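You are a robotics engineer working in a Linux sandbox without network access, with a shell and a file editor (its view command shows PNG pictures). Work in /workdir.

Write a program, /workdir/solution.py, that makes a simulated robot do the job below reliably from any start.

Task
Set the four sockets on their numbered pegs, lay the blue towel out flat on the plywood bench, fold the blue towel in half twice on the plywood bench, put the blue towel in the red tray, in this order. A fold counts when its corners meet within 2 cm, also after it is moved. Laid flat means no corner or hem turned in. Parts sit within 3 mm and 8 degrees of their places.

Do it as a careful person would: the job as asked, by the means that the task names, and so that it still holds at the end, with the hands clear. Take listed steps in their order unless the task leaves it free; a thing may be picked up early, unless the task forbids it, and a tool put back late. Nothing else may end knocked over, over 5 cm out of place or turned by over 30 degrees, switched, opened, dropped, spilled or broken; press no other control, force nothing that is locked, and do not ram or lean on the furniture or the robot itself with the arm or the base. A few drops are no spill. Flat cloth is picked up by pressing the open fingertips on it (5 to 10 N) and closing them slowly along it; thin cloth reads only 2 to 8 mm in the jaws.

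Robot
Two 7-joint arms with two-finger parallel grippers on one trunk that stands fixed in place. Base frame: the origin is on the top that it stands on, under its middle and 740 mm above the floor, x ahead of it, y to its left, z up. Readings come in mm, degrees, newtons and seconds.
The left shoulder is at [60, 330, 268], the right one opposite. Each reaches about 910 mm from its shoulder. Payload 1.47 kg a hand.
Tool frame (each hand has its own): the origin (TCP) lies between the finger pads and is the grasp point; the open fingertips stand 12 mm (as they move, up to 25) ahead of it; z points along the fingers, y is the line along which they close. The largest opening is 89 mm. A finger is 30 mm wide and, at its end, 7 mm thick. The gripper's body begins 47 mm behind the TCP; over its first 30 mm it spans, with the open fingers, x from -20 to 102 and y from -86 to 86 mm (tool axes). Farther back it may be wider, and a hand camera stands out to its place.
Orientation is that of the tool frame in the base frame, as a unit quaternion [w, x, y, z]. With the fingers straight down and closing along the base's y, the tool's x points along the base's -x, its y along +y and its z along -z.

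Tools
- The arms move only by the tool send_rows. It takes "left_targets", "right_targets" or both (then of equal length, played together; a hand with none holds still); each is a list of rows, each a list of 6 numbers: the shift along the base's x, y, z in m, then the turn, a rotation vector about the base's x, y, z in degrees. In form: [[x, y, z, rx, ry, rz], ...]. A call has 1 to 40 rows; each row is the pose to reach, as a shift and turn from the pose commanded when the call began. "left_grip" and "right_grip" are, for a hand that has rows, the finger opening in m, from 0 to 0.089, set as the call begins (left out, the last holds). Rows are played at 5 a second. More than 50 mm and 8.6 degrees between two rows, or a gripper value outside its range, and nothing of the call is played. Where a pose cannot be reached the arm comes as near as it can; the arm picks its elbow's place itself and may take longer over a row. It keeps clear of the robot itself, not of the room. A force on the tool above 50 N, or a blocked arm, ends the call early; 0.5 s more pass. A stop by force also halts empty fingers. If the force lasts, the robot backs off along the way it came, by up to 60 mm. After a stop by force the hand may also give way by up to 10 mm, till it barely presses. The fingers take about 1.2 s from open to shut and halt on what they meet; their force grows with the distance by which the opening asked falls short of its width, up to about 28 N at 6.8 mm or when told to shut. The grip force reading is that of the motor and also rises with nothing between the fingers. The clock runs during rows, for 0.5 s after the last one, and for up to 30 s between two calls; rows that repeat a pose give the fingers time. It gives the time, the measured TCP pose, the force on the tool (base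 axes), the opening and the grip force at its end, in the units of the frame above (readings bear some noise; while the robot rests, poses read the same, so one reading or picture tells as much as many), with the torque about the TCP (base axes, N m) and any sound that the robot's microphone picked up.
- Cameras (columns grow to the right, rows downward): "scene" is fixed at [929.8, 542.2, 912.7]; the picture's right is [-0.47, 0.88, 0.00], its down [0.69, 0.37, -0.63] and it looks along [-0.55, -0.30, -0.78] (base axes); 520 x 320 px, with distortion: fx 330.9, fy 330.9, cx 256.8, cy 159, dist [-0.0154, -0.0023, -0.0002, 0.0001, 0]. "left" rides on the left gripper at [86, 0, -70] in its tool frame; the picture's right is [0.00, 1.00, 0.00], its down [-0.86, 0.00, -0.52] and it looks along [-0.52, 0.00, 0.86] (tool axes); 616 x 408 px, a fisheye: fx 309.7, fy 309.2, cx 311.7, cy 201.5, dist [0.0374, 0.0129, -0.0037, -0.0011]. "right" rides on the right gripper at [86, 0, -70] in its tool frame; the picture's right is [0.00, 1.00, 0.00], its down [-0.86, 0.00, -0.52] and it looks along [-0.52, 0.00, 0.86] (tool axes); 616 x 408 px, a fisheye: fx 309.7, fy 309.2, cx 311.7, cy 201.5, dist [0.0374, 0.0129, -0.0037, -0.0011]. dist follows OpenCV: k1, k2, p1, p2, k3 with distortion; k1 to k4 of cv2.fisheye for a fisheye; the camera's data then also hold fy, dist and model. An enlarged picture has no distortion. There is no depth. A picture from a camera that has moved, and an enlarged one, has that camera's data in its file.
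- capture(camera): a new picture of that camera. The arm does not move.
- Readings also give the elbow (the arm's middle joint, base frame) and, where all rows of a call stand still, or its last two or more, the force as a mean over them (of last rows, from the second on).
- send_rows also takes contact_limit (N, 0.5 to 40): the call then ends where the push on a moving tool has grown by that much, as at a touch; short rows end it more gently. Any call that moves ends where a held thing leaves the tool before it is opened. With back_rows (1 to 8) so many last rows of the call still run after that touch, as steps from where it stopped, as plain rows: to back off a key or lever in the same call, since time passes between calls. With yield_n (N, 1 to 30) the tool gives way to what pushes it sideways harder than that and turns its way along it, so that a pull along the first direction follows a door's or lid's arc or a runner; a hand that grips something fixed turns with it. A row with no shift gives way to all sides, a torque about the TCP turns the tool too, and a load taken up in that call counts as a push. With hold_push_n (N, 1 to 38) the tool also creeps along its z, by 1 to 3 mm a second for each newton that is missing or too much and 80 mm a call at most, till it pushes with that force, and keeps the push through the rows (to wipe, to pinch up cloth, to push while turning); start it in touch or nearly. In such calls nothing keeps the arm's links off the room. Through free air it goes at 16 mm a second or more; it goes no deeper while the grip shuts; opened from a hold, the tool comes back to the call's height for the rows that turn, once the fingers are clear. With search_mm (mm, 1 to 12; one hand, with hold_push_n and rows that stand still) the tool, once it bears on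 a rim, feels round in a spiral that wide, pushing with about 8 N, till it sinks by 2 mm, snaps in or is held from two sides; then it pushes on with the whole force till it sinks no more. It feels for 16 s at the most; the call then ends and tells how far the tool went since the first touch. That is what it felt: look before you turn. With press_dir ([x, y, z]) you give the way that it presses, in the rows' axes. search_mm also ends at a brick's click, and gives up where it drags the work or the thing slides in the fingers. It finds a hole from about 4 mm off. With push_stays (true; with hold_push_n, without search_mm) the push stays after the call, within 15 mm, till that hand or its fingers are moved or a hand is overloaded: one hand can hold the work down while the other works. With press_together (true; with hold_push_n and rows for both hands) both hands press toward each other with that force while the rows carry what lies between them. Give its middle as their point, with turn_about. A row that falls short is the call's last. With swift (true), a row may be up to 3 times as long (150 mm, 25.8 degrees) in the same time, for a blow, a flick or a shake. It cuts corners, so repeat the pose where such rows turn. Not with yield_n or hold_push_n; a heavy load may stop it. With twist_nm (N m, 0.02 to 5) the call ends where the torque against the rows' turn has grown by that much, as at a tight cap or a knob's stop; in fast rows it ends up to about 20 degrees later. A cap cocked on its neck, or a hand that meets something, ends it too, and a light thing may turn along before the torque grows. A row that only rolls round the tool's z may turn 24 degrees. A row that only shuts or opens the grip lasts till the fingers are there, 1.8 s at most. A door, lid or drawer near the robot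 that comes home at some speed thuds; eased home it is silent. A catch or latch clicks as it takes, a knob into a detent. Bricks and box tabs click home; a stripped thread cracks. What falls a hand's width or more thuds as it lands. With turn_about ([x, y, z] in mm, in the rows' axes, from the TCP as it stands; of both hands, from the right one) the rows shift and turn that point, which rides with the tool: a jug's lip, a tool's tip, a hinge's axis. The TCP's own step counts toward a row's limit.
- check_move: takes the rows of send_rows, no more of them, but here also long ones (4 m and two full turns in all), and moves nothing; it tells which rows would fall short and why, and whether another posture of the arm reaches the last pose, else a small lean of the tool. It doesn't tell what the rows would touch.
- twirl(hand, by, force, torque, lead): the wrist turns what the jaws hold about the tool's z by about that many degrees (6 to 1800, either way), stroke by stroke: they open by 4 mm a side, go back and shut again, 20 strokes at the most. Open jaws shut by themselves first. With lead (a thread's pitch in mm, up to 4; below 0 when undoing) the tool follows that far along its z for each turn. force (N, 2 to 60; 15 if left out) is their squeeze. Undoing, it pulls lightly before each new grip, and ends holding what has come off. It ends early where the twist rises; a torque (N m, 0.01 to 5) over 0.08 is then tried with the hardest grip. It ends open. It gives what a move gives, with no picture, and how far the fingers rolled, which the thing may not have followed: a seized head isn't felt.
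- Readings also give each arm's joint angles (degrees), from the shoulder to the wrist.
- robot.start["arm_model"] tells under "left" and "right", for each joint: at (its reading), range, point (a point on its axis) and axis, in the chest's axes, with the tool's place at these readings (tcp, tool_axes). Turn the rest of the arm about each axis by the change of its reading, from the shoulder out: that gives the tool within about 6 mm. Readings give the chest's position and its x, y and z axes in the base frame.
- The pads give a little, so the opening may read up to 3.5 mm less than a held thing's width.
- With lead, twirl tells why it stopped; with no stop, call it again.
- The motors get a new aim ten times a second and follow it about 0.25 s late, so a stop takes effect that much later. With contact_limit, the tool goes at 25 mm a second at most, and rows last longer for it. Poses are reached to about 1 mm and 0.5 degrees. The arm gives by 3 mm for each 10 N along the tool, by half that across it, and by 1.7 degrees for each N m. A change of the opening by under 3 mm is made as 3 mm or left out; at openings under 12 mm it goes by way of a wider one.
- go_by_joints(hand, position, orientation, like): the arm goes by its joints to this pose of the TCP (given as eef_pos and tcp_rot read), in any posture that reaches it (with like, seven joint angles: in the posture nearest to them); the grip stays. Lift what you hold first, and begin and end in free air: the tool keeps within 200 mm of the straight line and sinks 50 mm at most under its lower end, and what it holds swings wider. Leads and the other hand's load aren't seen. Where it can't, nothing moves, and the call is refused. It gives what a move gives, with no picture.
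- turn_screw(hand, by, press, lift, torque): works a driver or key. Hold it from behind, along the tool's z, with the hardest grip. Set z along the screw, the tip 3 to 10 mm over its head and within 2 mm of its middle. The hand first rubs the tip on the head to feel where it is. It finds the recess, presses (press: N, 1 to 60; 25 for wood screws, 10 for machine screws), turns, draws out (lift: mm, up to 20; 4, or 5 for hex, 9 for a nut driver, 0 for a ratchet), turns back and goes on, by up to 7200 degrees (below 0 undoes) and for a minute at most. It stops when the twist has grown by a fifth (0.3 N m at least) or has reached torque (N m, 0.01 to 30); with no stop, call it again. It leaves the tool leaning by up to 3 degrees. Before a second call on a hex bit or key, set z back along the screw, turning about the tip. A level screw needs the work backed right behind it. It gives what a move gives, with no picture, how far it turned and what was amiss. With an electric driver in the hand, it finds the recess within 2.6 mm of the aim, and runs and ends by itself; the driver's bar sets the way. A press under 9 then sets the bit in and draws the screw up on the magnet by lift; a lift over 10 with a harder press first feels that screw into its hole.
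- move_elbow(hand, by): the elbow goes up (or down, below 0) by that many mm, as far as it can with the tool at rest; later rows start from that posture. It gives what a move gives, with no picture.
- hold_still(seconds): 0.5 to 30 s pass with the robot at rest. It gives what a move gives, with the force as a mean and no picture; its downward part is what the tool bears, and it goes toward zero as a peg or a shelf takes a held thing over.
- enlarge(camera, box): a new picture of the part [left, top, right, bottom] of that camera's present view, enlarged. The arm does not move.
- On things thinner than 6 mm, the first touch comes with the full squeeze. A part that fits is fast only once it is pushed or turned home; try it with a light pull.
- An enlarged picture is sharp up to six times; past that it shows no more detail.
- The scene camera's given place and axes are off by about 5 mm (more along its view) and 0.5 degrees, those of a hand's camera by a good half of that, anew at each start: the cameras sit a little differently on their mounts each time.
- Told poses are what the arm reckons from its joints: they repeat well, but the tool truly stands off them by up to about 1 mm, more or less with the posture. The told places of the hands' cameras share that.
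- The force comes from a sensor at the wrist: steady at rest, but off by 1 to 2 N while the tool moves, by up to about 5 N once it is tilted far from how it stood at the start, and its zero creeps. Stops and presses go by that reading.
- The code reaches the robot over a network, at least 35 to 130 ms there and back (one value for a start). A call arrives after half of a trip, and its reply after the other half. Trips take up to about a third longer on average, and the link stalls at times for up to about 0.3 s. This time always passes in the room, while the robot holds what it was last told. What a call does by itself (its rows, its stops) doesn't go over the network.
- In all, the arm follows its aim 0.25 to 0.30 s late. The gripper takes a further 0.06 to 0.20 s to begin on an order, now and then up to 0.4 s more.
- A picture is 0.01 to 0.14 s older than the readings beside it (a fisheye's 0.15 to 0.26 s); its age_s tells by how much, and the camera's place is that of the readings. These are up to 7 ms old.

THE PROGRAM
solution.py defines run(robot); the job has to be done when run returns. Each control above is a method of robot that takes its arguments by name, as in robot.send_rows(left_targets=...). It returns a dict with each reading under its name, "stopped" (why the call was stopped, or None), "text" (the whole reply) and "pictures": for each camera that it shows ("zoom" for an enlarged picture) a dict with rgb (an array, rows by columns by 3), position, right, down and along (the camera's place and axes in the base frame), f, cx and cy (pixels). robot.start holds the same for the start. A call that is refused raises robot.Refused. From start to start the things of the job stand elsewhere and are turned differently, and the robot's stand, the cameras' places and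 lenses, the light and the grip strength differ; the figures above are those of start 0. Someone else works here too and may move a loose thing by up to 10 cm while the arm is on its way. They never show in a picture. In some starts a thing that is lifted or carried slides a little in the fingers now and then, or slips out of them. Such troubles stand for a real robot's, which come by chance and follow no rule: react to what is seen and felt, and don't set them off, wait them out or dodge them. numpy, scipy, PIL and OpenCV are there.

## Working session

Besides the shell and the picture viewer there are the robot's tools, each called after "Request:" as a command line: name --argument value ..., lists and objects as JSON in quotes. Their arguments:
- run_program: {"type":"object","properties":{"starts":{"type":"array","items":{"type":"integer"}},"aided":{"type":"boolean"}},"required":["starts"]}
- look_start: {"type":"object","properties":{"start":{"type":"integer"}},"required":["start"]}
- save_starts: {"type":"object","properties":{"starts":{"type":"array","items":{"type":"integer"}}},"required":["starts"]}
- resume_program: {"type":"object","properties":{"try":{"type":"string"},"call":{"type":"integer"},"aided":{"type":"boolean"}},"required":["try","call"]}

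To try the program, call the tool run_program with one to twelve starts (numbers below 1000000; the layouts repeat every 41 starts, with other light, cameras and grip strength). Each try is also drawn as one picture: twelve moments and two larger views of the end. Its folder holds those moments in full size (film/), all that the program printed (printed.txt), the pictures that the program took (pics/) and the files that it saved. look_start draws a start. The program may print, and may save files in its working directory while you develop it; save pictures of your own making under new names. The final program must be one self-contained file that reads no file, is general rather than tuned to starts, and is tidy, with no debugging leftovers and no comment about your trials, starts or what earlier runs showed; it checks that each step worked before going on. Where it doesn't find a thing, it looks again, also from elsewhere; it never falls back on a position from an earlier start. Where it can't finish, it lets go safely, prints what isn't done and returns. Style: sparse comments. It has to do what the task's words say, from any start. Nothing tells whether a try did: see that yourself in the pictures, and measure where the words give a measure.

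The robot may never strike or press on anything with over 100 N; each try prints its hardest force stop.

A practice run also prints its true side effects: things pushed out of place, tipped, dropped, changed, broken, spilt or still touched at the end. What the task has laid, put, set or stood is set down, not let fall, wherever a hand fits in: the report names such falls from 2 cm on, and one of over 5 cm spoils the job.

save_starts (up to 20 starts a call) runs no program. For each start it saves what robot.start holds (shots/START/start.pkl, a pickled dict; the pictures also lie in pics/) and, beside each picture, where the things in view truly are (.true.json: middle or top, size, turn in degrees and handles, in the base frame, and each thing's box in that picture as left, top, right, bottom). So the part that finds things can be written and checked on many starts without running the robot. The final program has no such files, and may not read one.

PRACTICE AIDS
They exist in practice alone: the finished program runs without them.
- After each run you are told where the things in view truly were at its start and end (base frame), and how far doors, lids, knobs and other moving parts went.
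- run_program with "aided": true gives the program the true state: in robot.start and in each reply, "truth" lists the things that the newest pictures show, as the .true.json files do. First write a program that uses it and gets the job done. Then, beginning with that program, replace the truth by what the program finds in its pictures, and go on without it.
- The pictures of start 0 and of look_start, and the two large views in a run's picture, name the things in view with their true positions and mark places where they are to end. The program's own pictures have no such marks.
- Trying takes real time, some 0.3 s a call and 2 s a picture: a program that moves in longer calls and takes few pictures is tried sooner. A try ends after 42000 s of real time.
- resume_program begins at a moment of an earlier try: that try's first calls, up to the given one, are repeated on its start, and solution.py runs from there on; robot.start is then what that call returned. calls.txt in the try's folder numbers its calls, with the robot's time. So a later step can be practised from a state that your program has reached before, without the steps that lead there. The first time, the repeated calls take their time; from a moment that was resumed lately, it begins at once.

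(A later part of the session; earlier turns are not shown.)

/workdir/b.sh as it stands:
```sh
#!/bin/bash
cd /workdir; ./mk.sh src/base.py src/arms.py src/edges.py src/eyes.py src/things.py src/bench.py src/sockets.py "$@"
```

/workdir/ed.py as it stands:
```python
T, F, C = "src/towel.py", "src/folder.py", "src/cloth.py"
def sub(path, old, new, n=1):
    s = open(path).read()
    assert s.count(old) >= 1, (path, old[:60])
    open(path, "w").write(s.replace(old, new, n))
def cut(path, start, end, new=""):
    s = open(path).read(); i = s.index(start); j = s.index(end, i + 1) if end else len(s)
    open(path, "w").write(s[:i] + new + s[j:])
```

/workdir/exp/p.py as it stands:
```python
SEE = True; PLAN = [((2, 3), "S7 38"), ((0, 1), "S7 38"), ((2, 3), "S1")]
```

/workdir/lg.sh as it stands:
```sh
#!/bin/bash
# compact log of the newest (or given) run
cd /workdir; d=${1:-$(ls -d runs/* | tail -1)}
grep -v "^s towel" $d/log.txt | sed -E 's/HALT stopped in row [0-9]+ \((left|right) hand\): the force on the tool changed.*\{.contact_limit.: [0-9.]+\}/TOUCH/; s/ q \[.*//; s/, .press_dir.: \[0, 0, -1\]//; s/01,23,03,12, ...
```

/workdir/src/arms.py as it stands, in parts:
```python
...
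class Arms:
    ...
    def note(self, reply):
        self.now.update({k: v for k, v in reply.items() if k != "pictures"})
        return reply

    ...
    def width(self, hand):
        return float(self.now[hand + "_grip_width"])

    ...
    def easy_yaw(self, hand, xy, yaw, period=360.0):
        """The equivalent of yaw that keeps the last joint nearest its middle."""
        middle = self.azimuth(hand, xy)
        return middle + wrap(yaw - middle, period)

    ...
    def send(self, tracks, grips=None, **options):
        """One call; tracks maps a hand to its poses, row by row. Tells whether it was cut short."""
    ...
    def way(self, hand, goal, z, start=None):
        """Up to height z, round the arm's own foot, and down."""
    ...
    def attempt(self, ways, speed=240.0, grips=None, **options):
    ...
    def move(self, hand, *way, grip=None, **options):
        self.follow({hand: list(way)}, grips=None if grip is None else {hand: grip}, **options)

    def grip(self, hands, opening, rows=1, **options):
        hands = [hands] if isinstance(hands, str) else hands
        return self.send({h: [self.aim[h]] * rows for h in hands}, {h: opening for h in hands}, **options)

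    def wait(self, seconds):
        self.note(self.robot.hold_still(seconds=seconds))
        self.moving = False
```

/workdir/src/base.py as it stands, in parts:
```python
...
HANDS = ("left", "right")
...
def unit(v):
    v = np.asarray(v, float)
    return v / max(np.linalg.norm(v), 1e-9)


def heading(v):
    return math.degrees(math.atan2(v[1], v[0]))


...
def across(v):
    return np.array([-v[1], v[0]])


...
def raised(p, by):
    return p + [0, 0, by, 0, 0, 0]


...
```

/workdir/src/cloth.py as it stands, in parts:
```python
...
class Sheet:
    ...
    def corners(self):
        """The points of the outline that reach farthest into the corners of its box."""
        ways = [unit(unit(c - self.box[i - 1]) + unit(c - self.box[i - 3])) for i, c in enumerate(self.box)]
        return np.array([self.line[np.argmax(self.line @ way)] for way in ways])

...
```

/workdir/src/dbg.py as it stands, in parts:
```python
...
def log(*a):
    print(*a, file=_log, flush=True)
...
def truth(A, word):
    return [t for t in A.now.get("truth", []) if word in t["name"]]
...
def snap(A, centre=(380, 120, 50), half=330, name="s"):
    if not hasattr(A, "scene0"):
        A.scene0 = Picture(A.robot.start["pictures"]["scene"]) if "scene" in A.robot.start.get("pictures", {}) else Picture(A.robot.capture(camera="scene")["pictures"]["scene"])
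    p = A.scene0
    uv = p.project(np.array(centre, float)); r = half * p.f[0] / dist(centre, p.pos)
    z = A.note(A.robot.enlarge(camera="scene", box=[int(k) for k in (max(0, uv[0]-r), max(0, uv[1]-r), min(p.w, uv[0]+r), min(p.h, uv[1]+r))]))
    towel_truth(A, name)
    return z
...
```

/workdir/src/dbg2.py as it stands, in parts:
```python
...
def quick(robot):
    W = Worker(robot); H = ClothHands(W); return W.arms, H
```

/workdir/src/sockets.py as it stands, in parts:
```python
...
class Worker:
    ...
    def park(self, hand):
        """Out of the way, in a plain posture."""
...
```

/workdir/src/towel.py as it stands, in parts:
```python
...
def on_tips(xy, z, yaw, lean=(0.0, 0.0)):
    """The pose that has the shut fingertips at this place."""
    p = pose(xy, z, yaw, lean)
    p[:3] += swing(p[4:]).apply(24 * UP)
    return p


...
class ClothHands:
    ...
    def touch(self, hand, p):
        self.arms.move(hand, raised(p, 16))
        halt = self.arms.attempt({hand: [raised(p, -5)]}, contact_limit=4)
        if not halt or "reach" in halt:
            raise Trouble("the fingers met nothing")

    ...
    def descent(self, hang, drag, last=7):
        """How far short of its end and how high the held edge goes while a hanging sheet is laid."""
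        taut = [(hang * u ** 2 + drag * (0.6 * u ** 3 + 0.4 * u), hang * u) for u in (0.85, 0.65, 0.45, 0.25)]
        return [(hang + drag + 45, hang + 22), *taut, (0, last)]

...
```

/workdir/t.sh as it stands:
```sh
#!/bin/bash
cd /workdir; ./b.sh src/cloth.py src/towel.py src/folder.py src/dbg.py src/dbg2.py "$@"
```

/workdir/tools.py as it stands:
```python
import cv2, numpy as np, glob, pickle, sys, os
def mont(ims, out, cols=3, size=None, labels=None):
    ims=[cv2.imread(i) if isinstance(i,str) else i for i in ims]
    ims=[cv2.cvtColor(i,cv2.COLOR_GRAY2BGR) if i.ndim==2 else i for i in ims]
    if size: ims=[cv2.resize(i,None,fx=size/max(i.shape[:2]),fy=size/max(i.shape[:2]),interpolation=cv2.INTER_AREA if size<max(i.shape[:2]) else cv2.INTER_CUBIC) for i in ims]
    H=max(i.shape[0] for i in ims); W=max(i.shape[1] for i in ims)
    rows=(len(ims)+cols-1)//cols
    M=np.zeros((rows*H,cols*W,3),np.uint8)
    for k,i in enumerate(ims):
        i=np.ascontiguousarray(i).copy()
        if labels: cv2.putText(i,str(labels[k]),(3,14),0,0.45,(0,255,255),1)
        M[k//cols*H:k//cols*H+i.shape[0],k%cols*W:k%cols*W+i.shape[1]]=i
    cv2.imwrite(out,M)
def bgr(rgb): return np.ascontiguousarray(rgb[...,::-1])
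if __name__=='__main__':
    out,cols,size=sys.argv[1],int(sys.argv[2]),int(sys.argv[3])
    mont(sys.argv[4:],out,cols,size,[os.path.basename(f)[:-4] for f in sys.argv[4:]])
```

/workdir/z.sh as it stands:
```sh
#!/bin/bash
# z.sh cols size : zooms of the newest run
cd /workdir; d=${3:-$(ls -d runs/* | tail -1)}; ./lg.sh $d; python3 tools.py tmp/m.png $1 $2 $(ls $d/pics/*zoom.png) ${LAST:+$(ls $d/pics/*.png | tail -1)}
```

Request:
resume_program --try "071_start1" --call 367 --aided true

```text
start 1: the program ran to its end; ended at 700 s after 115 calls; force stops 0; side effects: none; picture: runs/073_start1/film.png
truly, at the start (base frame, mm): thirteen millimetre socket middle [214.0, 53.0, 19.0], turned 105.0 degrees; seventeen millimetre socket middle [307.0, 3.0, 19.0], turned -24.0 degrees; nineteen millimetre socket middle [269.0, -128.0, 19.0], turned 45.0 degrees; twenty-four millimetre socket middle [165.0, 97.0, 19.0], turned -89.0 degrees; blue towel middle [378.0, 228.0, 15.0], its own corners [[322.0, 214.0, 1.0], [474.0, 193.0, 1.0], [456.0, 256.0, 13.0], [237.0, 257.0, 1.0]], 25% lying open; plywood bench top [318.0, 247.0, 0.0], turned 45.0 degrees; red tray top [630.0, 457.0, 4.0], turned 27.0 degrees; red tray middle [630.0, 457.0, 15.0], turned 27.0 degrees
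truly, at the end (base frame, mm): thirteen millimetre socket middle [188.0, -191.0, 31.0], turned 135.0 degrees; seventeen millimetre socket middle [151.0, -154.0, 31.0], turned -45.0 degrees; nineteen millimetre socket middle [115.0, -117.0, 31.0], turned 45.0 degrees; twenty-four millimetre socket middle [78.0, -80.0, 31.0], turned -45.0 degrees; blue towel middle [620.0, 456.0, 8.0], its own corners [[704.0, 370.0, 6.0], [733.0, 388.0, 17.0], [733.0, 384.0, 21.0], [703.0, 370.0, 12.0]], 28% lying open; plywood bench top [318.0, 247.0, 0.0], turned 45.0 degrees; red tray top [630.0, 457.0, 4.0], turned 27.0 degrees; red tray middle [630.0, 457.0, 15.0], turned 27.0 degrees
```

```bash
cd /workdir && G="STEP|LOOK|TROUBLE| T |RES|: 0\}" TAIL=40 W=220 ./z.sh 3 420
```

```text
[559.5 #9] LOOK Sheet(area 99.6 box 456x295 hid 0 ([ 319. -153.] a94 f6) ([607. 181.] a90 f3) ([385. 367.] a97 f4) ([102. 26.] a91 f4)) misfit [9, 75, 132]
 T [[94, 22, 1], [383, 373, 2], [610, 185, 1], [317, -151, 9]] 1.0 9.0 [455, 446, 282, 295, 541, 528]
RES look [[0, 0, 1], [289, 351, 2], [516, 163, 1], [223, -173, 9]] max 541 2d 541
[559.5 #9] STEP fold_up
 {'left': 0} {'hold_push_n': 7} l t 576.2 [486.7 266. 26.4] [50. 0. -0.] F [-0.4 0.1 7. ] w 2.5 28.4
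 {'right': 0} {'hold_push_n': 7} r t 587.6 [220.7 -50.5 26.7] [49. -0. 0.] F [0.7 0.5 5.4] w 2.9 3.5
[613.3 #12] LOOK Sheet(area 50.2 box 463x148 hid 0 ([231. -73.] a91 f6) ([526. 267.] a93 f5) ([421. 362.] a87 f4) ([124. 10.] a88 f3)) misfit [79, 9, 120]
 T [[230, -76, 4], [524, 272, 1], [529, 269, 2], [236, -66, 12]] 0.51 14.0 [456, 445, 14, 6, 457, 444]
RES look [[-294, -348, 4], [0, 0, 1], [5, -3, 2], [-288, -338, 12]] max 457 2d 457
[613.3 #12] STEP fold_over
 {'left': 0} l t 630.2 [460.4 276.1 26.9] [-41. -2. -2.] F [0.3 0.1 2.6] w 3.6 27.7
RES down [[0, 0, 5], [18, 52, 12], [29, 36, 19], [5, 9, 12]] max 55 2d 55
RES swept [[0, 0, 2], [-17, -4, 28], [-7, -5, 26], [5, 4, 10]] max 31 2d 23
[651.2 #14] LOOK Sheet(area 25.8 box 236x153 hid 0 ([204. -98.] a88 f8) ([366. 65.] a84 f7) ([255. 165.] a89 f3) ([106. -6.] a87 f4)) misfit [138, 113, 7]
 T [[222, -86, 2], [205, -90, 28], [215, -91, 26], [227, -82, 10]] 0.26 28.0 [31, 22, 10, 10, 25, 30]
RES look [[0, 0, 2], [-17, -4, 28], [-7, -5, 26], [5, 4, 10]] max 31 2d 23
[651.2 #14] STEP stow
 {'left': 0} l t 674.9 [283. 91.6 27.8] [-42. -2. -2.] F [ 1. 1.9 10.9] w 7.6 15.1
RES down [[0, 0, 6], [30, 17, 16], [30, 13, 20], [0, -1, 10]] max 36 2d 35
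RES swept [[0, 0, 6], [29, 18, 17], [29, 14, 21], [-1, 0, 12]] max 36 2d 35
[700.3 #17] LOOK Sheet(area 28.0 box 234x178 hid 0 ([613. 324.] a153 f30) ([735. 383.] a87 f5) ([650. 586.] a92 f5) ([514. 533.] a100 f6) ([567. 332.] a123 f24)) misfit [151, 126, 21]
 T [[704, 370, 6], [733, 388, 17], [733, 384, 21], [703, 370, 12]] 0.28 24.0 [36, 34, 6, 6, 36, 35]
RES look [[0, 0, 6], [29, 18, 17], [29, 14, 21], [-1, 0, 12]] max 36 2d 35
```

View /workdir/tmp/m.png

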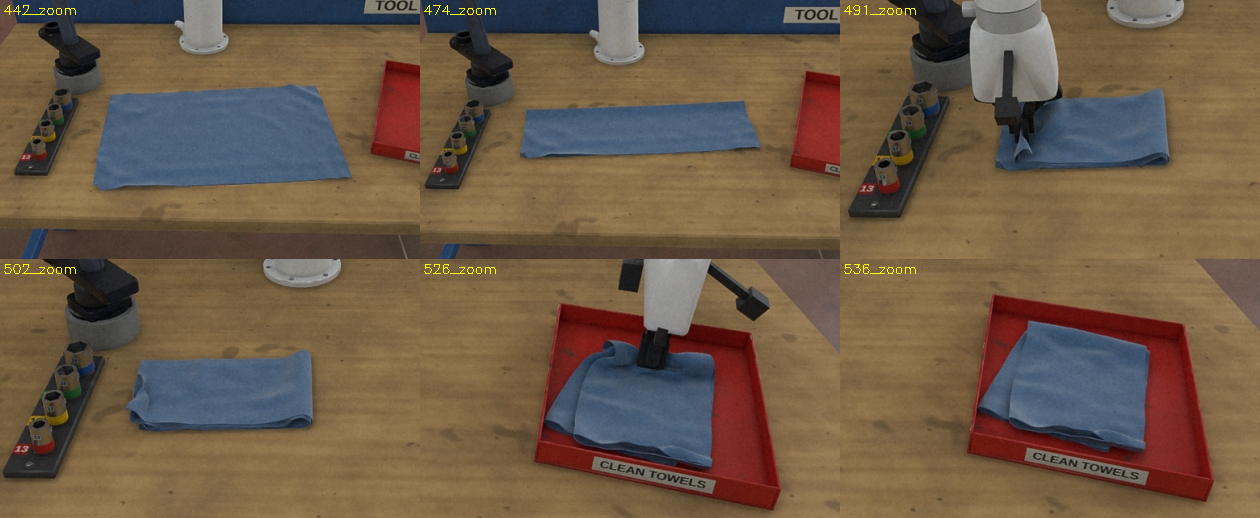

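```bash
cd /workdir; grep -E "hold_push|u0.5|u1|open T|swept| T " runs/053_start0/log.txt | sed -E 's/ q \[.*//; s/, .press_dir.: \[0, 0, -1\]//; s/ +/ /g' | cut -c1-190; echo; grep -n "" runs/073_start1/calls.txt | sed -n '470,480p;498,505p' | cut -d: -f2 | tr '\n' ';'; grep -l "hold_push_n" exp/*.py | tr '\n' ' '; cut -c1-200 exp/e25.py exp/e26.py
```

```text
 T [[472, -38, 1], [474, -36, 3], [290, 187, 4], [282, 185, 1]] 0.5 13.0 01,23,03,12,02,13: [3, 9, 293, 289, 289, 293]
u0.5 T [[471, -39, 1], [473, -37, 3], [371, 77, 108], [243, 86, 1]] 0.34 122.0 01,23,03,12,02,13: [3, 167, 260, 186, 187, 261]
u1 T [[471, -39, 1], [473, -37, 3], [442, -7, 18], [278, 41, 1]] 0.28 32.0 01,23,03,12,02,13: [3, 172, 209, 46, 46, 210]
open T [[471, -39, 1], [473, -37, 3], [447, -17, 32], [277, 41, 1]] 0.28 33.0 01,23,03,12,02,13: [3, 182, 210, 44, 45, 211]
swept T [[473, -36, 1], [475, -34, 4], [464, -28, 13], [276, 10, 1]] 0.27 31.0 01,23,03,12,02,13: [4, 192, 202, 15, 17, 204]
 T [[473, -36, 1], [475, -34, 4], [464, -28, 13], [276, 11, 1]] 0.27 30.0 01,23,03,12,02,13: [4, 192, 203, 15, 17, 204]

470 682.7 s send_rows;471 684.3 s hold_still;472 689.3 s send_rows;473 689.3 s enlarge;474 692.4 s send_rows;475 694.0 s send_rows;476 695.2 s send_rows;477 696.6 s send_rows;478 696.6 s check_move;479 699.2 s send_rows;480 700.3 s hold_still;exp/e14.py exp/e17.py exp/e23.py exp/e24.py exp/e3.py exp/e41.py exp/e8.py exp/prim.py def run(robot):
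    F = start_towel(robot); A = F.arms
    F.creases = [toward(240)]; F.sizes.append((292, 225))
    F.fold(F.look()); F.look()
def run(robot):
    W = Worker(robot); A = W.arms
    for h in HANDS: W.park(h)
    snap(A, (300, 0, 0), 250); C = corners(A); mid = C.mean(0)
    def see(hand, c):
        inward = unit(mid - c)[:2]; yaw = A.easy_yaw(hand, c, heading(inward) + 90, 180)
        A.move(hand, *A.way(hand, pitched(c[:2] + 50 * toward(yaw), 90, yaw, -15), 130), grip=89); A.wait(0.5)
        P = Picture(A.note(robot.capture(camera=hand))["pictures"][hand]); u, v = P.project(at(c[:2] + 15 * inward, 0))
        A.note(robot.enlarge(camera=hand, box=[int(k) for k in (u - 70, v - 70, u + 70, v + 70)])); gaps(A, "SEE")
    for k in (1, 3):
        c = C[k]; hand = "left" if c[1] > 0 else "right"; inward = unit(mid - c)[:2]
        for inset, secs in (((14, 0), (14, 20), (28, 0), (20, 0)) if k == 1 else ((12, 0), (12, 0), (12, 20), (24, 0))):
            p = pose(c[:2] + inset * inward, 25, A.easy_yaw(hand, c, heading(inward) + 90, 180))
            A.move(hand, *A.way(hand, raised(p, 30), 100), grip=0); A.attempt({hand: [raised(p, -5)]}, contact_limit=12)
            f = A.force(hand)
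            if secs: A.wait(secs)
            A.move(hand, raised(p, 60)); log("SEE press", k, inset, secs, f)
            see(hand, c)
        W.park(hand)
```

```bash
cd /workdir && awk '$2>=611 && $2<=616' runs/073_start1/calls.txt; awk '$2>=649 && $2<=653' runs/073_start1/calls.txt
cat > exp/e46.py <<'EOF'
def frame(A):
    C = corners(A)[:, :2]; a, b = C[[0, 3]].mean(0), C[[1, 2]].mean(0); n = unit(b - a); e = across(n)
    t = truth(A, "towel")[0]; e *= np.sign(e @ (np.array(t["middle"][:2]) - a))
    return (a + b) / 2, n, e
def run(robot):
    A, H = quick(robot); A.note(robot.capture(camera="scene")); o, n, e = frame(A); log(o, n, e)
    for h in HANDS: H.worker.park(h)
    h = "left"
    for s, t, force, opening, steps in TRIALS:
        xy = o + s * n + t * e; p = on_tips(xy, 0, A.easy_yaw(h, xy, heading(n) + 90, 180))
        A.move(h, *A.way(h, raised(p, 30), 80), grip=opening); H.touch(h, p)
        A.send({h: [A.aim[h]] * 5}, hold_push_n=force, press_dir=[0, 0, -1])
        for w in steps:
            A.grip(h, w, rows=2, hold_push_n=force, press_dir=[0, 0, -1])
        w0 = A.width(h); A.move(h, raised(p, 30), speed=100); log("RES", s, t, force, opening, steps, w0, A.width(h))
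        snap(A, (*xy, 20), 170)
        A.move(h, raised(p, 3), speed=100); A.grip(h, opening, rows=3); A.move(h, raised(p, 30))
TRIALS = [(150, 25, 15, 36, (0,)), (80, 25, 30, 36, (0,)), (0, 25, 7, 60, (50, 40, 30, 20, 0)), (-70, 25, 3, 36, (0,)), (-140, 25, 20, 60, (0,)), (100, 105, 7, 50, (0,))]
EOF
./t.sh exp/e46.py
```

```text
420 612.3 s send_rows
421 613.3 s hold_still
422 613.4 s capture
423 613.5 s enlarge
424 613.6 s check_move
425 615.6 s send_rows
447 650.2 s send_rows
448 651.2 s hold_still
449 651.3 s capture
450 651.4 s enlarge
451 651.5 s check_move
```

Request:
resume_program --try "073_start1" --call 422 --aided true

```text
start 1: the program crashed; ended at 613 s after 1 calls; force stops 0; side effects: none; picture: runs/074_start1/film.png
truly, at the start (base frame, mm): thirteen millimetre socket middle [214.0, 53.0, 19.0], turned 105.0 degrees; seventeen millimetre socket middle [307.0, 3.0, 19.0], turned -24.0 degrees; nineteen millimetre socket middle [269.0, -128.0, 19.0], turned 45.0 degrees; twenty-four millimetre socket middle [165.0, 97.0, 19.0], turned -89.0 degrees; blue towel middle [378.0, 228.0, 15.0], its own corners [[322.0, 214.0, 1.0], [474.0, 193.0, 1.0], [456.0, 256.0, 13.0], [237.0, 257.0, 1.0]], 25% lying open; plywood bench top [318.0, 247.0, 0.0], turned 45.0 degrees; red tray top [630.0, 457.0, 4.0], turned 27.0 degrees; red tray middle [630.0, 457.0, 15.0], turned 27.0 degrees
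truly, at the end (base frame, mm): thirteen millimetre socket middle [188.0, -191.0, 31.0], turned 135.0 degrees; seventeen millimetre socket middle [151.0, -154.0, 31.0], turned -45.0 degrees; nineteen millimetre socket middle [115.0, -117.0, 31.0], turned 45.0 degrees; twenty-four millimetre socket middle [78.0, -80.0, 31.0], turned -45.0 degrees; blue towel middle [327.0, 140.0, 3.0], its own corners [[230.0, -76.0, 4.0], [524.0, 272.0, 1.0], [529.0, 269.0, 2.0], [236.0, -66.0, 12.0]], 51% lying open; plywood bench top [318.0, 247.0, 0.0], turned 45.0 degrees; red tray top [630.0, 457.0, 4.0], turned 27.0 degrees
Traceback (most recent call last):
  File "solution.py", line 2289, in run
    A, H = quick(robot); A.note(robot.capture(camera="scene")); o, n, e = frame(A); log(o, n, e)
                                                                          ~~~~~^^^
  File "solution.py", line 2286, in frame
    t = truth(A, "towel")[0]; e *= np.sign(e @ (np.array(t["middle"][:2]) - a))
                                                         ~^^^^^^^^^^
KeyError: 'middle'
```

```bash
cd /workdir && G="RES|TROUBLE" TAIL=40 W=220 ./z.sh 3 400; tail -3 runs/074*/printed.txt
```

```text
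    t = truth(A, "towel")[0]; e *= np.sign(e @ (np.array(t["middle"][:2]) - a))
                                                         ~^^^^^^^^^^
KeyError: 'middle'ls: cannot access 'runs/074_start1/pics/*zoom.png': No such file or directory
Traceback (most recent call last):
  File "/workdir/tools.py", line 17, in <module>
    mont(sys.argv[4:],out,cols,size,[os.path.basename(f)[:-4] for f in sys.argv[4:]])
    ~~~~^^^^^^^^^^^^^^^^^^^^^^^^^^^^^^^^^^^^^^^^^^^^^^^^^^^^^^^^^^^^^^^^^^^^^^^^^^^^^
  File "/workdir/tools.py", line 6, in mont
    H=max(i.shape[0] for i in ims); W=max(i.shape[1] for i in ims)
ValueError: max() iterable argument is empty
```

View /workdir/tmp/m.png

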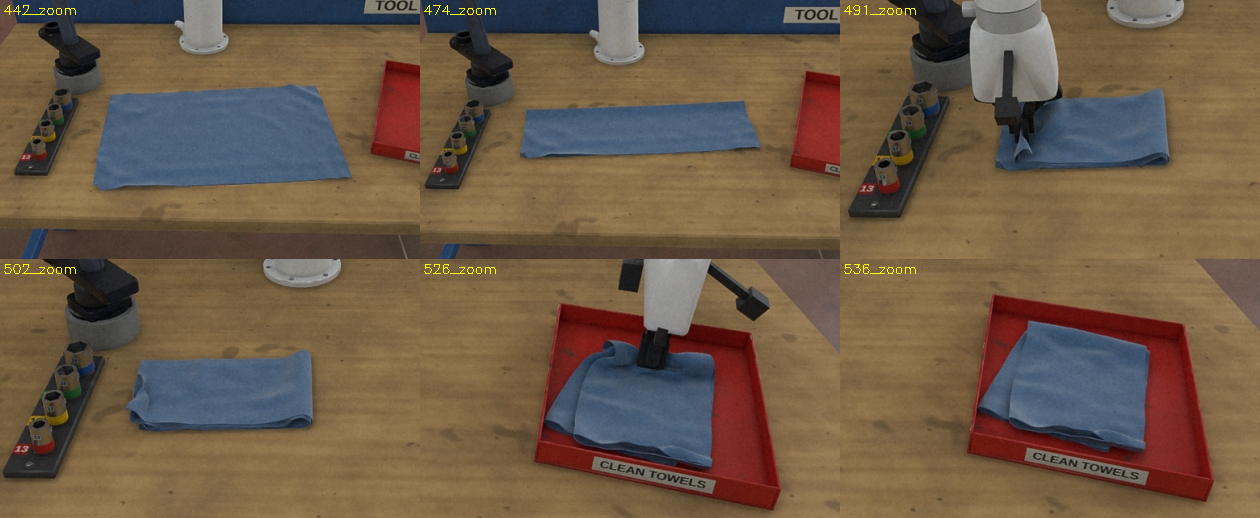

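```bash
cd /workdir && sed -i 's/    t = truth(A, "towel")\[0\]; e \*= .*/    e *= np.sign(e @ (np.array([327, 140]) - a))/' exp/e46.py && ./t.sh exp/e46.py
```

```text
(no output)
```

Request:
resume_program --try "073_start1" --call 422 --aided true

```text
start 1: the program crashed; ended at 646 s after 21 calls; force stops 1, the hardest at 88 N; side effects: shop towel is still touched; picture: runs/075_start1/film.png
truly, at the start (base frame, mm): thirteen millimetre socket middle [214.0, 53.0, 19.0], turned 105.0 degrees; seventeen millimetre socket middle [307.0, 3.0, 19.0], turned -24.0 degrees; nineteen millimetre socket middle [269.0, -128.0, 19.0], turned 45.0 degrees; twenty-four millimetre socket middle [165.0, 97.0, 19.0], turned -89.0 degrees; blue towel middle [378.0, 228.0, 15.0], its own corners [[322.0, 214.0, 1.0], [474.0, 193.0, 1.0], [456.0, 256.0, 13.0], [237.0, 257.0, 1.0]], 25% lying open; plywood bench top [318.0, 247.0, 0.0], turned 45.0 degrees; red tray top [630.0, 457.0, 4.0], turned 27.0 degrees; red tray middle [630.0, 457.0, 15.0], turned 27.0 degrees
truly, at the end (base frame, mm): thirteen millimetre socket middle [188.0, -191.0, 31.0], turned 135.0 degrees; seventeen millimetre socket middle [151.0, -154.0, 31.0], turned -45.0 degrees; nineteen millimetre socket middle [115.0, -117.0, 31.0], turned 45.0 degrees; twenty-four millimetre socket middle [78.0, -80.0, 31.0], turned -45.0 degrees; blue towel middle [344.0, 146.0, 3.0], its own corners [[257.0, -62.0, 4.0], [527.0, 245.0, 1.0], [531.0, 247.0, 1.0], [262.0, -53.0, 12.0]], 47% lying open; plywood bench top [318.0, 247.0, 0.0], turned 45.0 degrees; red tray top [630.0, 457.0, 4.0], turned 27.0 degrees; red tray middle [630.0, 457.0, 15.0], turned 27.0 degrees
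Traceback (most recent call last):
  File "solution.py", line 2300, in run
    A.move(h, raised(p, 3), speed=100); A.grip(h, opening, rows=3); A.move(h, raised(p, 30))
    ~~~~~~^^^^^^^^^^^^^^^^^^^^^^^^^^^^
  File "solution.py", line 398, in move
    self.follow({hand: list(way)}, grips=None if grip is None else {hand: grip}, **options)
    ~~~~~~~~~~~^^^^^^^^^^^^^^^^^^^^^^^^^^^^^^^^^^^^^^^^^^^^^^^^^^^^^^^^^^^^^^^^^^^^^^^^^^^^
  File "solution.py", line 395, in follow
    raise Trouble("a move was cut short: " + halt)
<run_path>.Trouble: a move was cut short: stopped in row 2 (left hand): the force on the tool passed its limit at 88 N (the readings are from after the stop); the commanded pose is now the measured one
```

```bash
cd /workdir && rm -f tmp/m.png; G="RES|TROUBLE" TAIL=40 W=220 ./z.sh 3 400; tail -3 runs/075*/printed.txt
```

```text
RES 150 25 15 36 (0,) 4.8 4.8
RES 80 25 30 36 (0,) 5.1 4.8
  File "solution.py", line 395, in follow
    raise Trouble("a move was cut short: " + halt)
<run_path>.Trouble: a move was cut short: stopped in row 2 (left hand): the force on the tool passed its limit at 88 N (the readings are from after the stop); the commanded pose is now the measured one
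```

View /workdir/tmp/m.png

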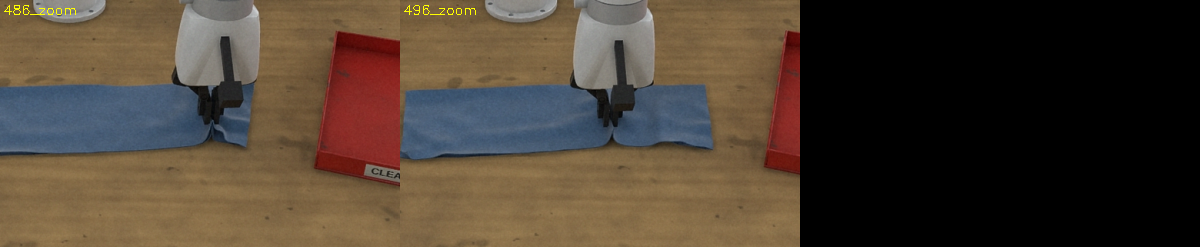

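```bash
cd /workdir && python3 - <<'EOF'
from ed import *
E="exp/e46.py"
cut(E, "        w0 = A.width(h)", None, '''        w0 = A.width(h); A.move(h, raised(p, 30), speed=100); log("RES", s, t, force, opening, steps, w0, A.width(h))
        snap(A, (*xy, 20), 170)
        A.move(h, raised(p, 12), speed=100); A.attempt({h: [raised(p, -3)]}, contact_limit=4); A.send({h: [raised(A.aim[h], -2)] * 4}, {h: 44}); A.move(h, raised(p, 30))
TRIALS = [(160, 70, 7, 36, (0,)), (100, 70, 10, 36, (0,)), (40, 70, 15, 36, (0,)), (-20, 60, 15, 50, (0,)), (-90, 70, 20, 36, (0,)), (-150, 70, 12, 44, (0,))]
''')
EOF
./t.sh exp/e46.py
```

```text
(no output)
```

Request:
resume_program --try "073_start1" --call 422 --aided true

```text
start 1: the program ran to its end; ended at 714 s after 69 calls; force stops 0; side effects: none; picture: runs/076_start1/film.png
truly, at the start (base frame, mm): thirteen millimetre socket middle [214.0, 53.0, 19.0], turned 105.0 degrees; seventeen millimetre socket middle [307.0, 3.0, 19.0], turned -24.0 degrees; nineteen millimetre socket middle [269.0, -128.0, 19.0], turned 45.0 degrees; twenty-four millimetre socket middle [165.0, 97.0, 19.0], turned -89.0 degrees; blue towel middle [378.0, 228.0, 15.0], its own corners [[322.0, 214.0, 1.0], [474.0, 193.0, 1.0], [456.0, 256.0, 13.0], [237.0, 257.0, 1.0]], 25% lying open; plywood bench top [318.0, 247.0, 0.0], turned 45.0 degrees; red tray top [630.0, 457.0, 4.0], turned 27.0 degrees; red tray middle [630.0, 457.0, 15.0], turned 27.0 degrees
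truly, at the end (base frame, mm): thirteen millimetre socket middle [188.0, -191.0, 31.0], turned 135.0 degrees; seventeen millimetre socket middle [151.0, -154.0, 31.0], turned -45.0 degrees; nineteen millimetre socket middle [115.0, -117.0, 31.0], turned 45.0 degrees; twenty-four millimetre socket middle [78.0, -80.0, 31.0], turned -45.0 degrees; blue towel middle [336.0, 158.0, 4.0], its own corners [[253.0, -45.0, 7.0], [522.0, 290.0, 1.0], [522.0, 268.0, 1.0], [264.0, -30.0, 11.0]], 47% lying open; plywood bench top [318.0, 247.0, 0.0], turned 45.0 degrees; red tray top [630.0, 457.0, 4.0], turned 27.0 degrees
```

```bash
cd /workdir && rm -f tmp/m.png; G="RES|TROUBLE" TAIL=40 W=220 ./z.sh 3 400; tail -3 runs/076*/printed.txt
```

```text
RES 160 70 7 36 (0,) 2.9 2.5
RES 100 70 10 36 (0,) 3.6 2.5
RES 40 70 15 36 (0,) 6.8 2.5
RES -20 60 15 50 (0,) 10.4 10.4
RES -90 70 20 36 (0,) 3.2 2.9
RES -150 70 12 44 (0,) 3.6 3.6
```

View /workdir/tmp/m.png

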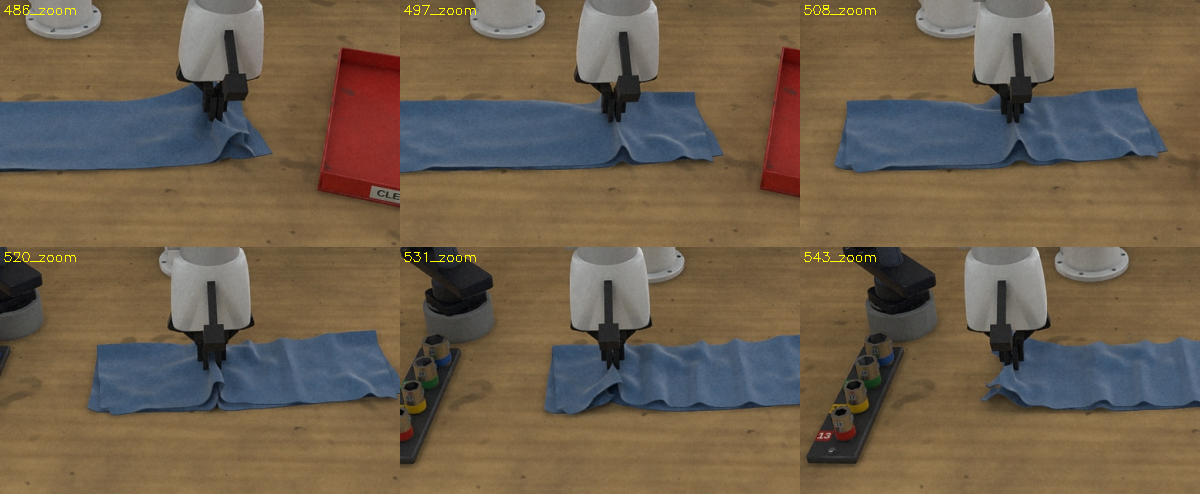

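```bash
cd /workdir && cat > exp/e47.py <<'EOF'
def frame(A):
    C = corners(A)[:, :2]; a, b = C[[0, 3]].mean(0), C[[1, 2]].mean(0); n = unit(b - a); e = across(n)
    e *= np.sign(e @ (np.array([327, 140]) - a))
    return (a + b) / 2, n, e
def stack(A, tag, n, e):
    A.note(A.robot.capture(camera="scene")) if not truth(A, "towel") else 0
    C = corners(A); o = C[np.argmin(C[:, 2]), :2]
    log("RES", tag, np.c_[(C[:, :2] - o) @ n, (C[:, :2] - o) @ e, C[:, 2]].round().astype(int).tolist(), "max", round(spatial.distance.pdist(C).max()), "2d", round(spatial.distance.pdist(C[:, :2]).max()))
def run(robot):
    A, H = quick(robot); A.note(robot.capture(camera="scene")); o, n, e = frame(A); log(o, n, e)
    for h in HANDS: H.worker.park(h)
    h = "left"; xy = o + T * e; p = on_tips(xy, 0, A.easy_yaw(h, xy, heading(n) + 90, 180))
    A.move(h, *A.way(h, raised(p, 30), 80), grip=OPENING)
    for k in range(3):
        H.touch(h, p)
        A.send({h: [A.aim[h]] * 5}, hold_push_n=FORCE, press_dir=[0, 0, -1])
        A.grip(h, 0, rows=2, hold_push_n=FORCE, press_dir=[0, 0, -1])
        w0 = A.width(h); A.move(h, raised(p, 20), speed=100); log("RES width", w0, A.width(h))
        if A.width(h) > 3.9: break
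        A.move(h, raised(p, 16), grip=OPENING + 6)
    hang = 225 - 22
    A.move(h, raised(p, 100), speed=100); snap(A, (*xy, 60), 200)
    A.move(h, raised(p, hang + 35), speed=130); A.wait(1); snap(A, (*xy, 120), 200); stack(A, "hang", n, e); log("RES width", A.width(h))
    end = xy + 160 * n
    down = [on_tips(end - back * n, z, p[3]) for back, z in H.descent(hang, DRAG, 12)]
    A.move(h, down[0], speed=130); A.wait(1); A.move(h, *down[1:3], speed=100); snap(A, (*xy, 60), 200)
    A.move(h, *down[3:], speed=100); snap(A, (*(end - 100 * n), 10), 170); stack(A, "laid", n, e)
    A.grip(h, 30); A.move(h, raised(A.aim[h], 100)); H.worker.park(h); snap(A, (*(end - 100 * n), 10), 170); stack(A, "end", n, e)
EOF
echo "T, OPENING, FORCE, DRAG = 55, 46, 15, 40" > exp/p.py; ./t.sh exp/e47.py exp/p.py
```

```text
(no output)
```

Request:
resume_program --try "073_start1" --call 422 --aided true

```text
start 1: the program ran to its end; ended at 670 s after 36 calls; force stops 0; side effects: none; picture: runs/077_start1/film.png
truly, at the start (base frame, mm): thirteen millimetre socket middle [214.0, 53.0, 19.0], turned 105.0 degrees; seventeen millimetre socket middle [307.0, 3.0, 19.0], turned -24.0 degrees; nineteen millimetre socket middle [269.0, -128.0, 19.0], turned 45.0 degrees; twenty-four millimetre socket middle [165.0, 97.0, 19.0], turned -89.0 degrees; blue towel middle [378.0, 228.0, 15.0], its own corners [[322.0, 214.0, 1.0], [474.0, 193.0, 1.0], [456.0, 256.0, 13.0], [237.0, 257.0, 1.0]], 25% lying open; plywood bench top [318.0, 247.0, 0.0], turned 45.0 degrees; red tray top [630.0, 457.0, 4.0], turned 27.0 degrees; red tray middle [630.0, 457.0, 15.0], turned 27.0 degrees
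truly, at the end (base frame, mm): thirteen millimetre socket middle [188.0, -191.0, 31.0], turned 135.0 degrees; seventeen millimetre socket middle [151.0, -154.0, 31.0], turned -45.0 degrees; nineteen millimetre socket middle [115.0, -117.0, 31.0], turned 45.0 degrees; twenty-four millimetre socket middle [78.0, -80.0, 31.0], turned -45.0 degrees; blue towel middle [399.0, 225.0, 5.0], its own corners [[378.0, 92.0, 3.0], [372.0, 102.0, 1.0], [405.0, 106.0, 4.0], [376.0, 104.0, 13.0]], 27% lying open; plywood bench top [318.0, 247.0, 0.0], turned 45.0 degrees; red tray top [630.0, 457.0, 4.0], turned 27.0 degrees
```

```bash
cd /workdir && rm -f tmp/m.png; G="RES|TROUBLE" TAIL=40 W=220 ./z.sh 3 400; tail -3 runs/077*/printed.txt
```

```text
RES width 3.6 3.6
RES width 8.0 6.5
RES hang [[-21, -9, 68], [0, 0, 64], [2, -16, 82], [-26, -4, 78]] max 30 2d 30
RES width 6.5
RES laid [[-4, -11, 3], [0, 0, 1], [25, -22, 4], [4, -2, 13]] max 33 2d 33
RES end [[-4, -11, 3], [0, 0, 1], [25, -22, 4], [4, -2, 13]] max 33 2d 33
```

View /workdir/tmp/m.png

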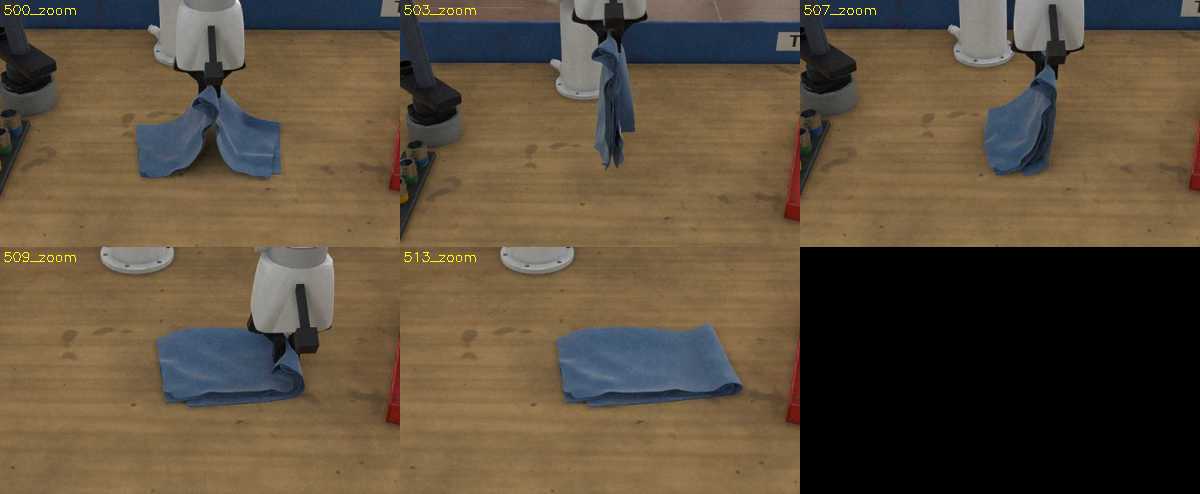

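```bash
cd /workdir && echo "T, OPENING, FORCE, DRAG = 30, 36, 16, 40" > exp/p.py; ./t.sh exp/e47.py exp/p.py
```

```text
(no output)
```

Request:
resume_program --try "073_start1" --call 422 --aided true

```text
start 1: the program ran to its end; ended at 649 s after 24 calls; force stops 0; side effects: none; picture: runs/078_start1/film.png
truly, at the start (base frame, mm): thirteen millimetre socket middle [214.0, 53.0, 19.0], turned 105.0 degrees; seventeen millimetre socket middle [307.0, 3.0, 19.0], turned -24.0 degrees; nineteen millimetre socket middle [269.0, -128.0, 19.0], turned 45.0 degrees; twenty-four millimetre socket middle [165.0, 97.0, 19.0], turned -89.0 degrees; blue towel middle [378.0, 228.0, 15.0], its own corners [[322.0, 214.0, 1.0], [474.0, 193.0, 1.0], [456.0, 256.0, 13.0], [237.0, 257.0, 1.0]], 25% lying open; plywood bench top [318.0, 247.0, 0.0], turned 45.0 degrees; red tray top [630.0, 457.0, 4.0], turned 27.0 degrees; red tray middle [630.0, 457.0, 15.0], turned 27.0 degrees
truly, at the end (base frame, mm): thirteen millimetre socket middle [188.0, -191.0, 31.0], turned 135.0 degrees; seventeen millimetre socket middle [151.0, -154.0, 31.0], turned -45.0 degrees; nineteen millimetre socket middle [115.0, -117.0, 31.0], turned 45.0 degrees; twenty-four millimetre socket middle [78.0, -80.0, 31.0], turned -45.0 degrees; blue towel middle [373.0, 183.0, 5.0], its own corners [[356.0, 54.0, 8.0], [364.0, 56.0, 3.0], [379.0, 55.0, 4.0], [353.0, 68.0, 16.0]], 27% lying open; plywood bench top [318.0, 247.0, 0.0], turned 45.0 degrees; red tray top [630.0, 457.0, 4.0], turned 27.0 degrees
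```

```bash
cd /workdir && rm -f tmp/m.png; G="RES|TROUBLE" TAIL=40 W=220 ./z.sh 3 400; tail -3 runs/078*/printed.txt
```

```text
RES width 4.4 4.4
RES hang [[0, 0, 21], [25, -5, 22], [29, -15, 26], [-5, 10, 32]] max 42 2d 42
RES width 4.4
RES laid [[-7, 5, 9], [0, 0, 4], [9, -12, 4], [2, 16, 16]] max 31 2d 29
RES end [[-7, 5, 8], [0, 0, 3], [9, -12, 4], [2, 16, 16]] max 31 2d 29
```

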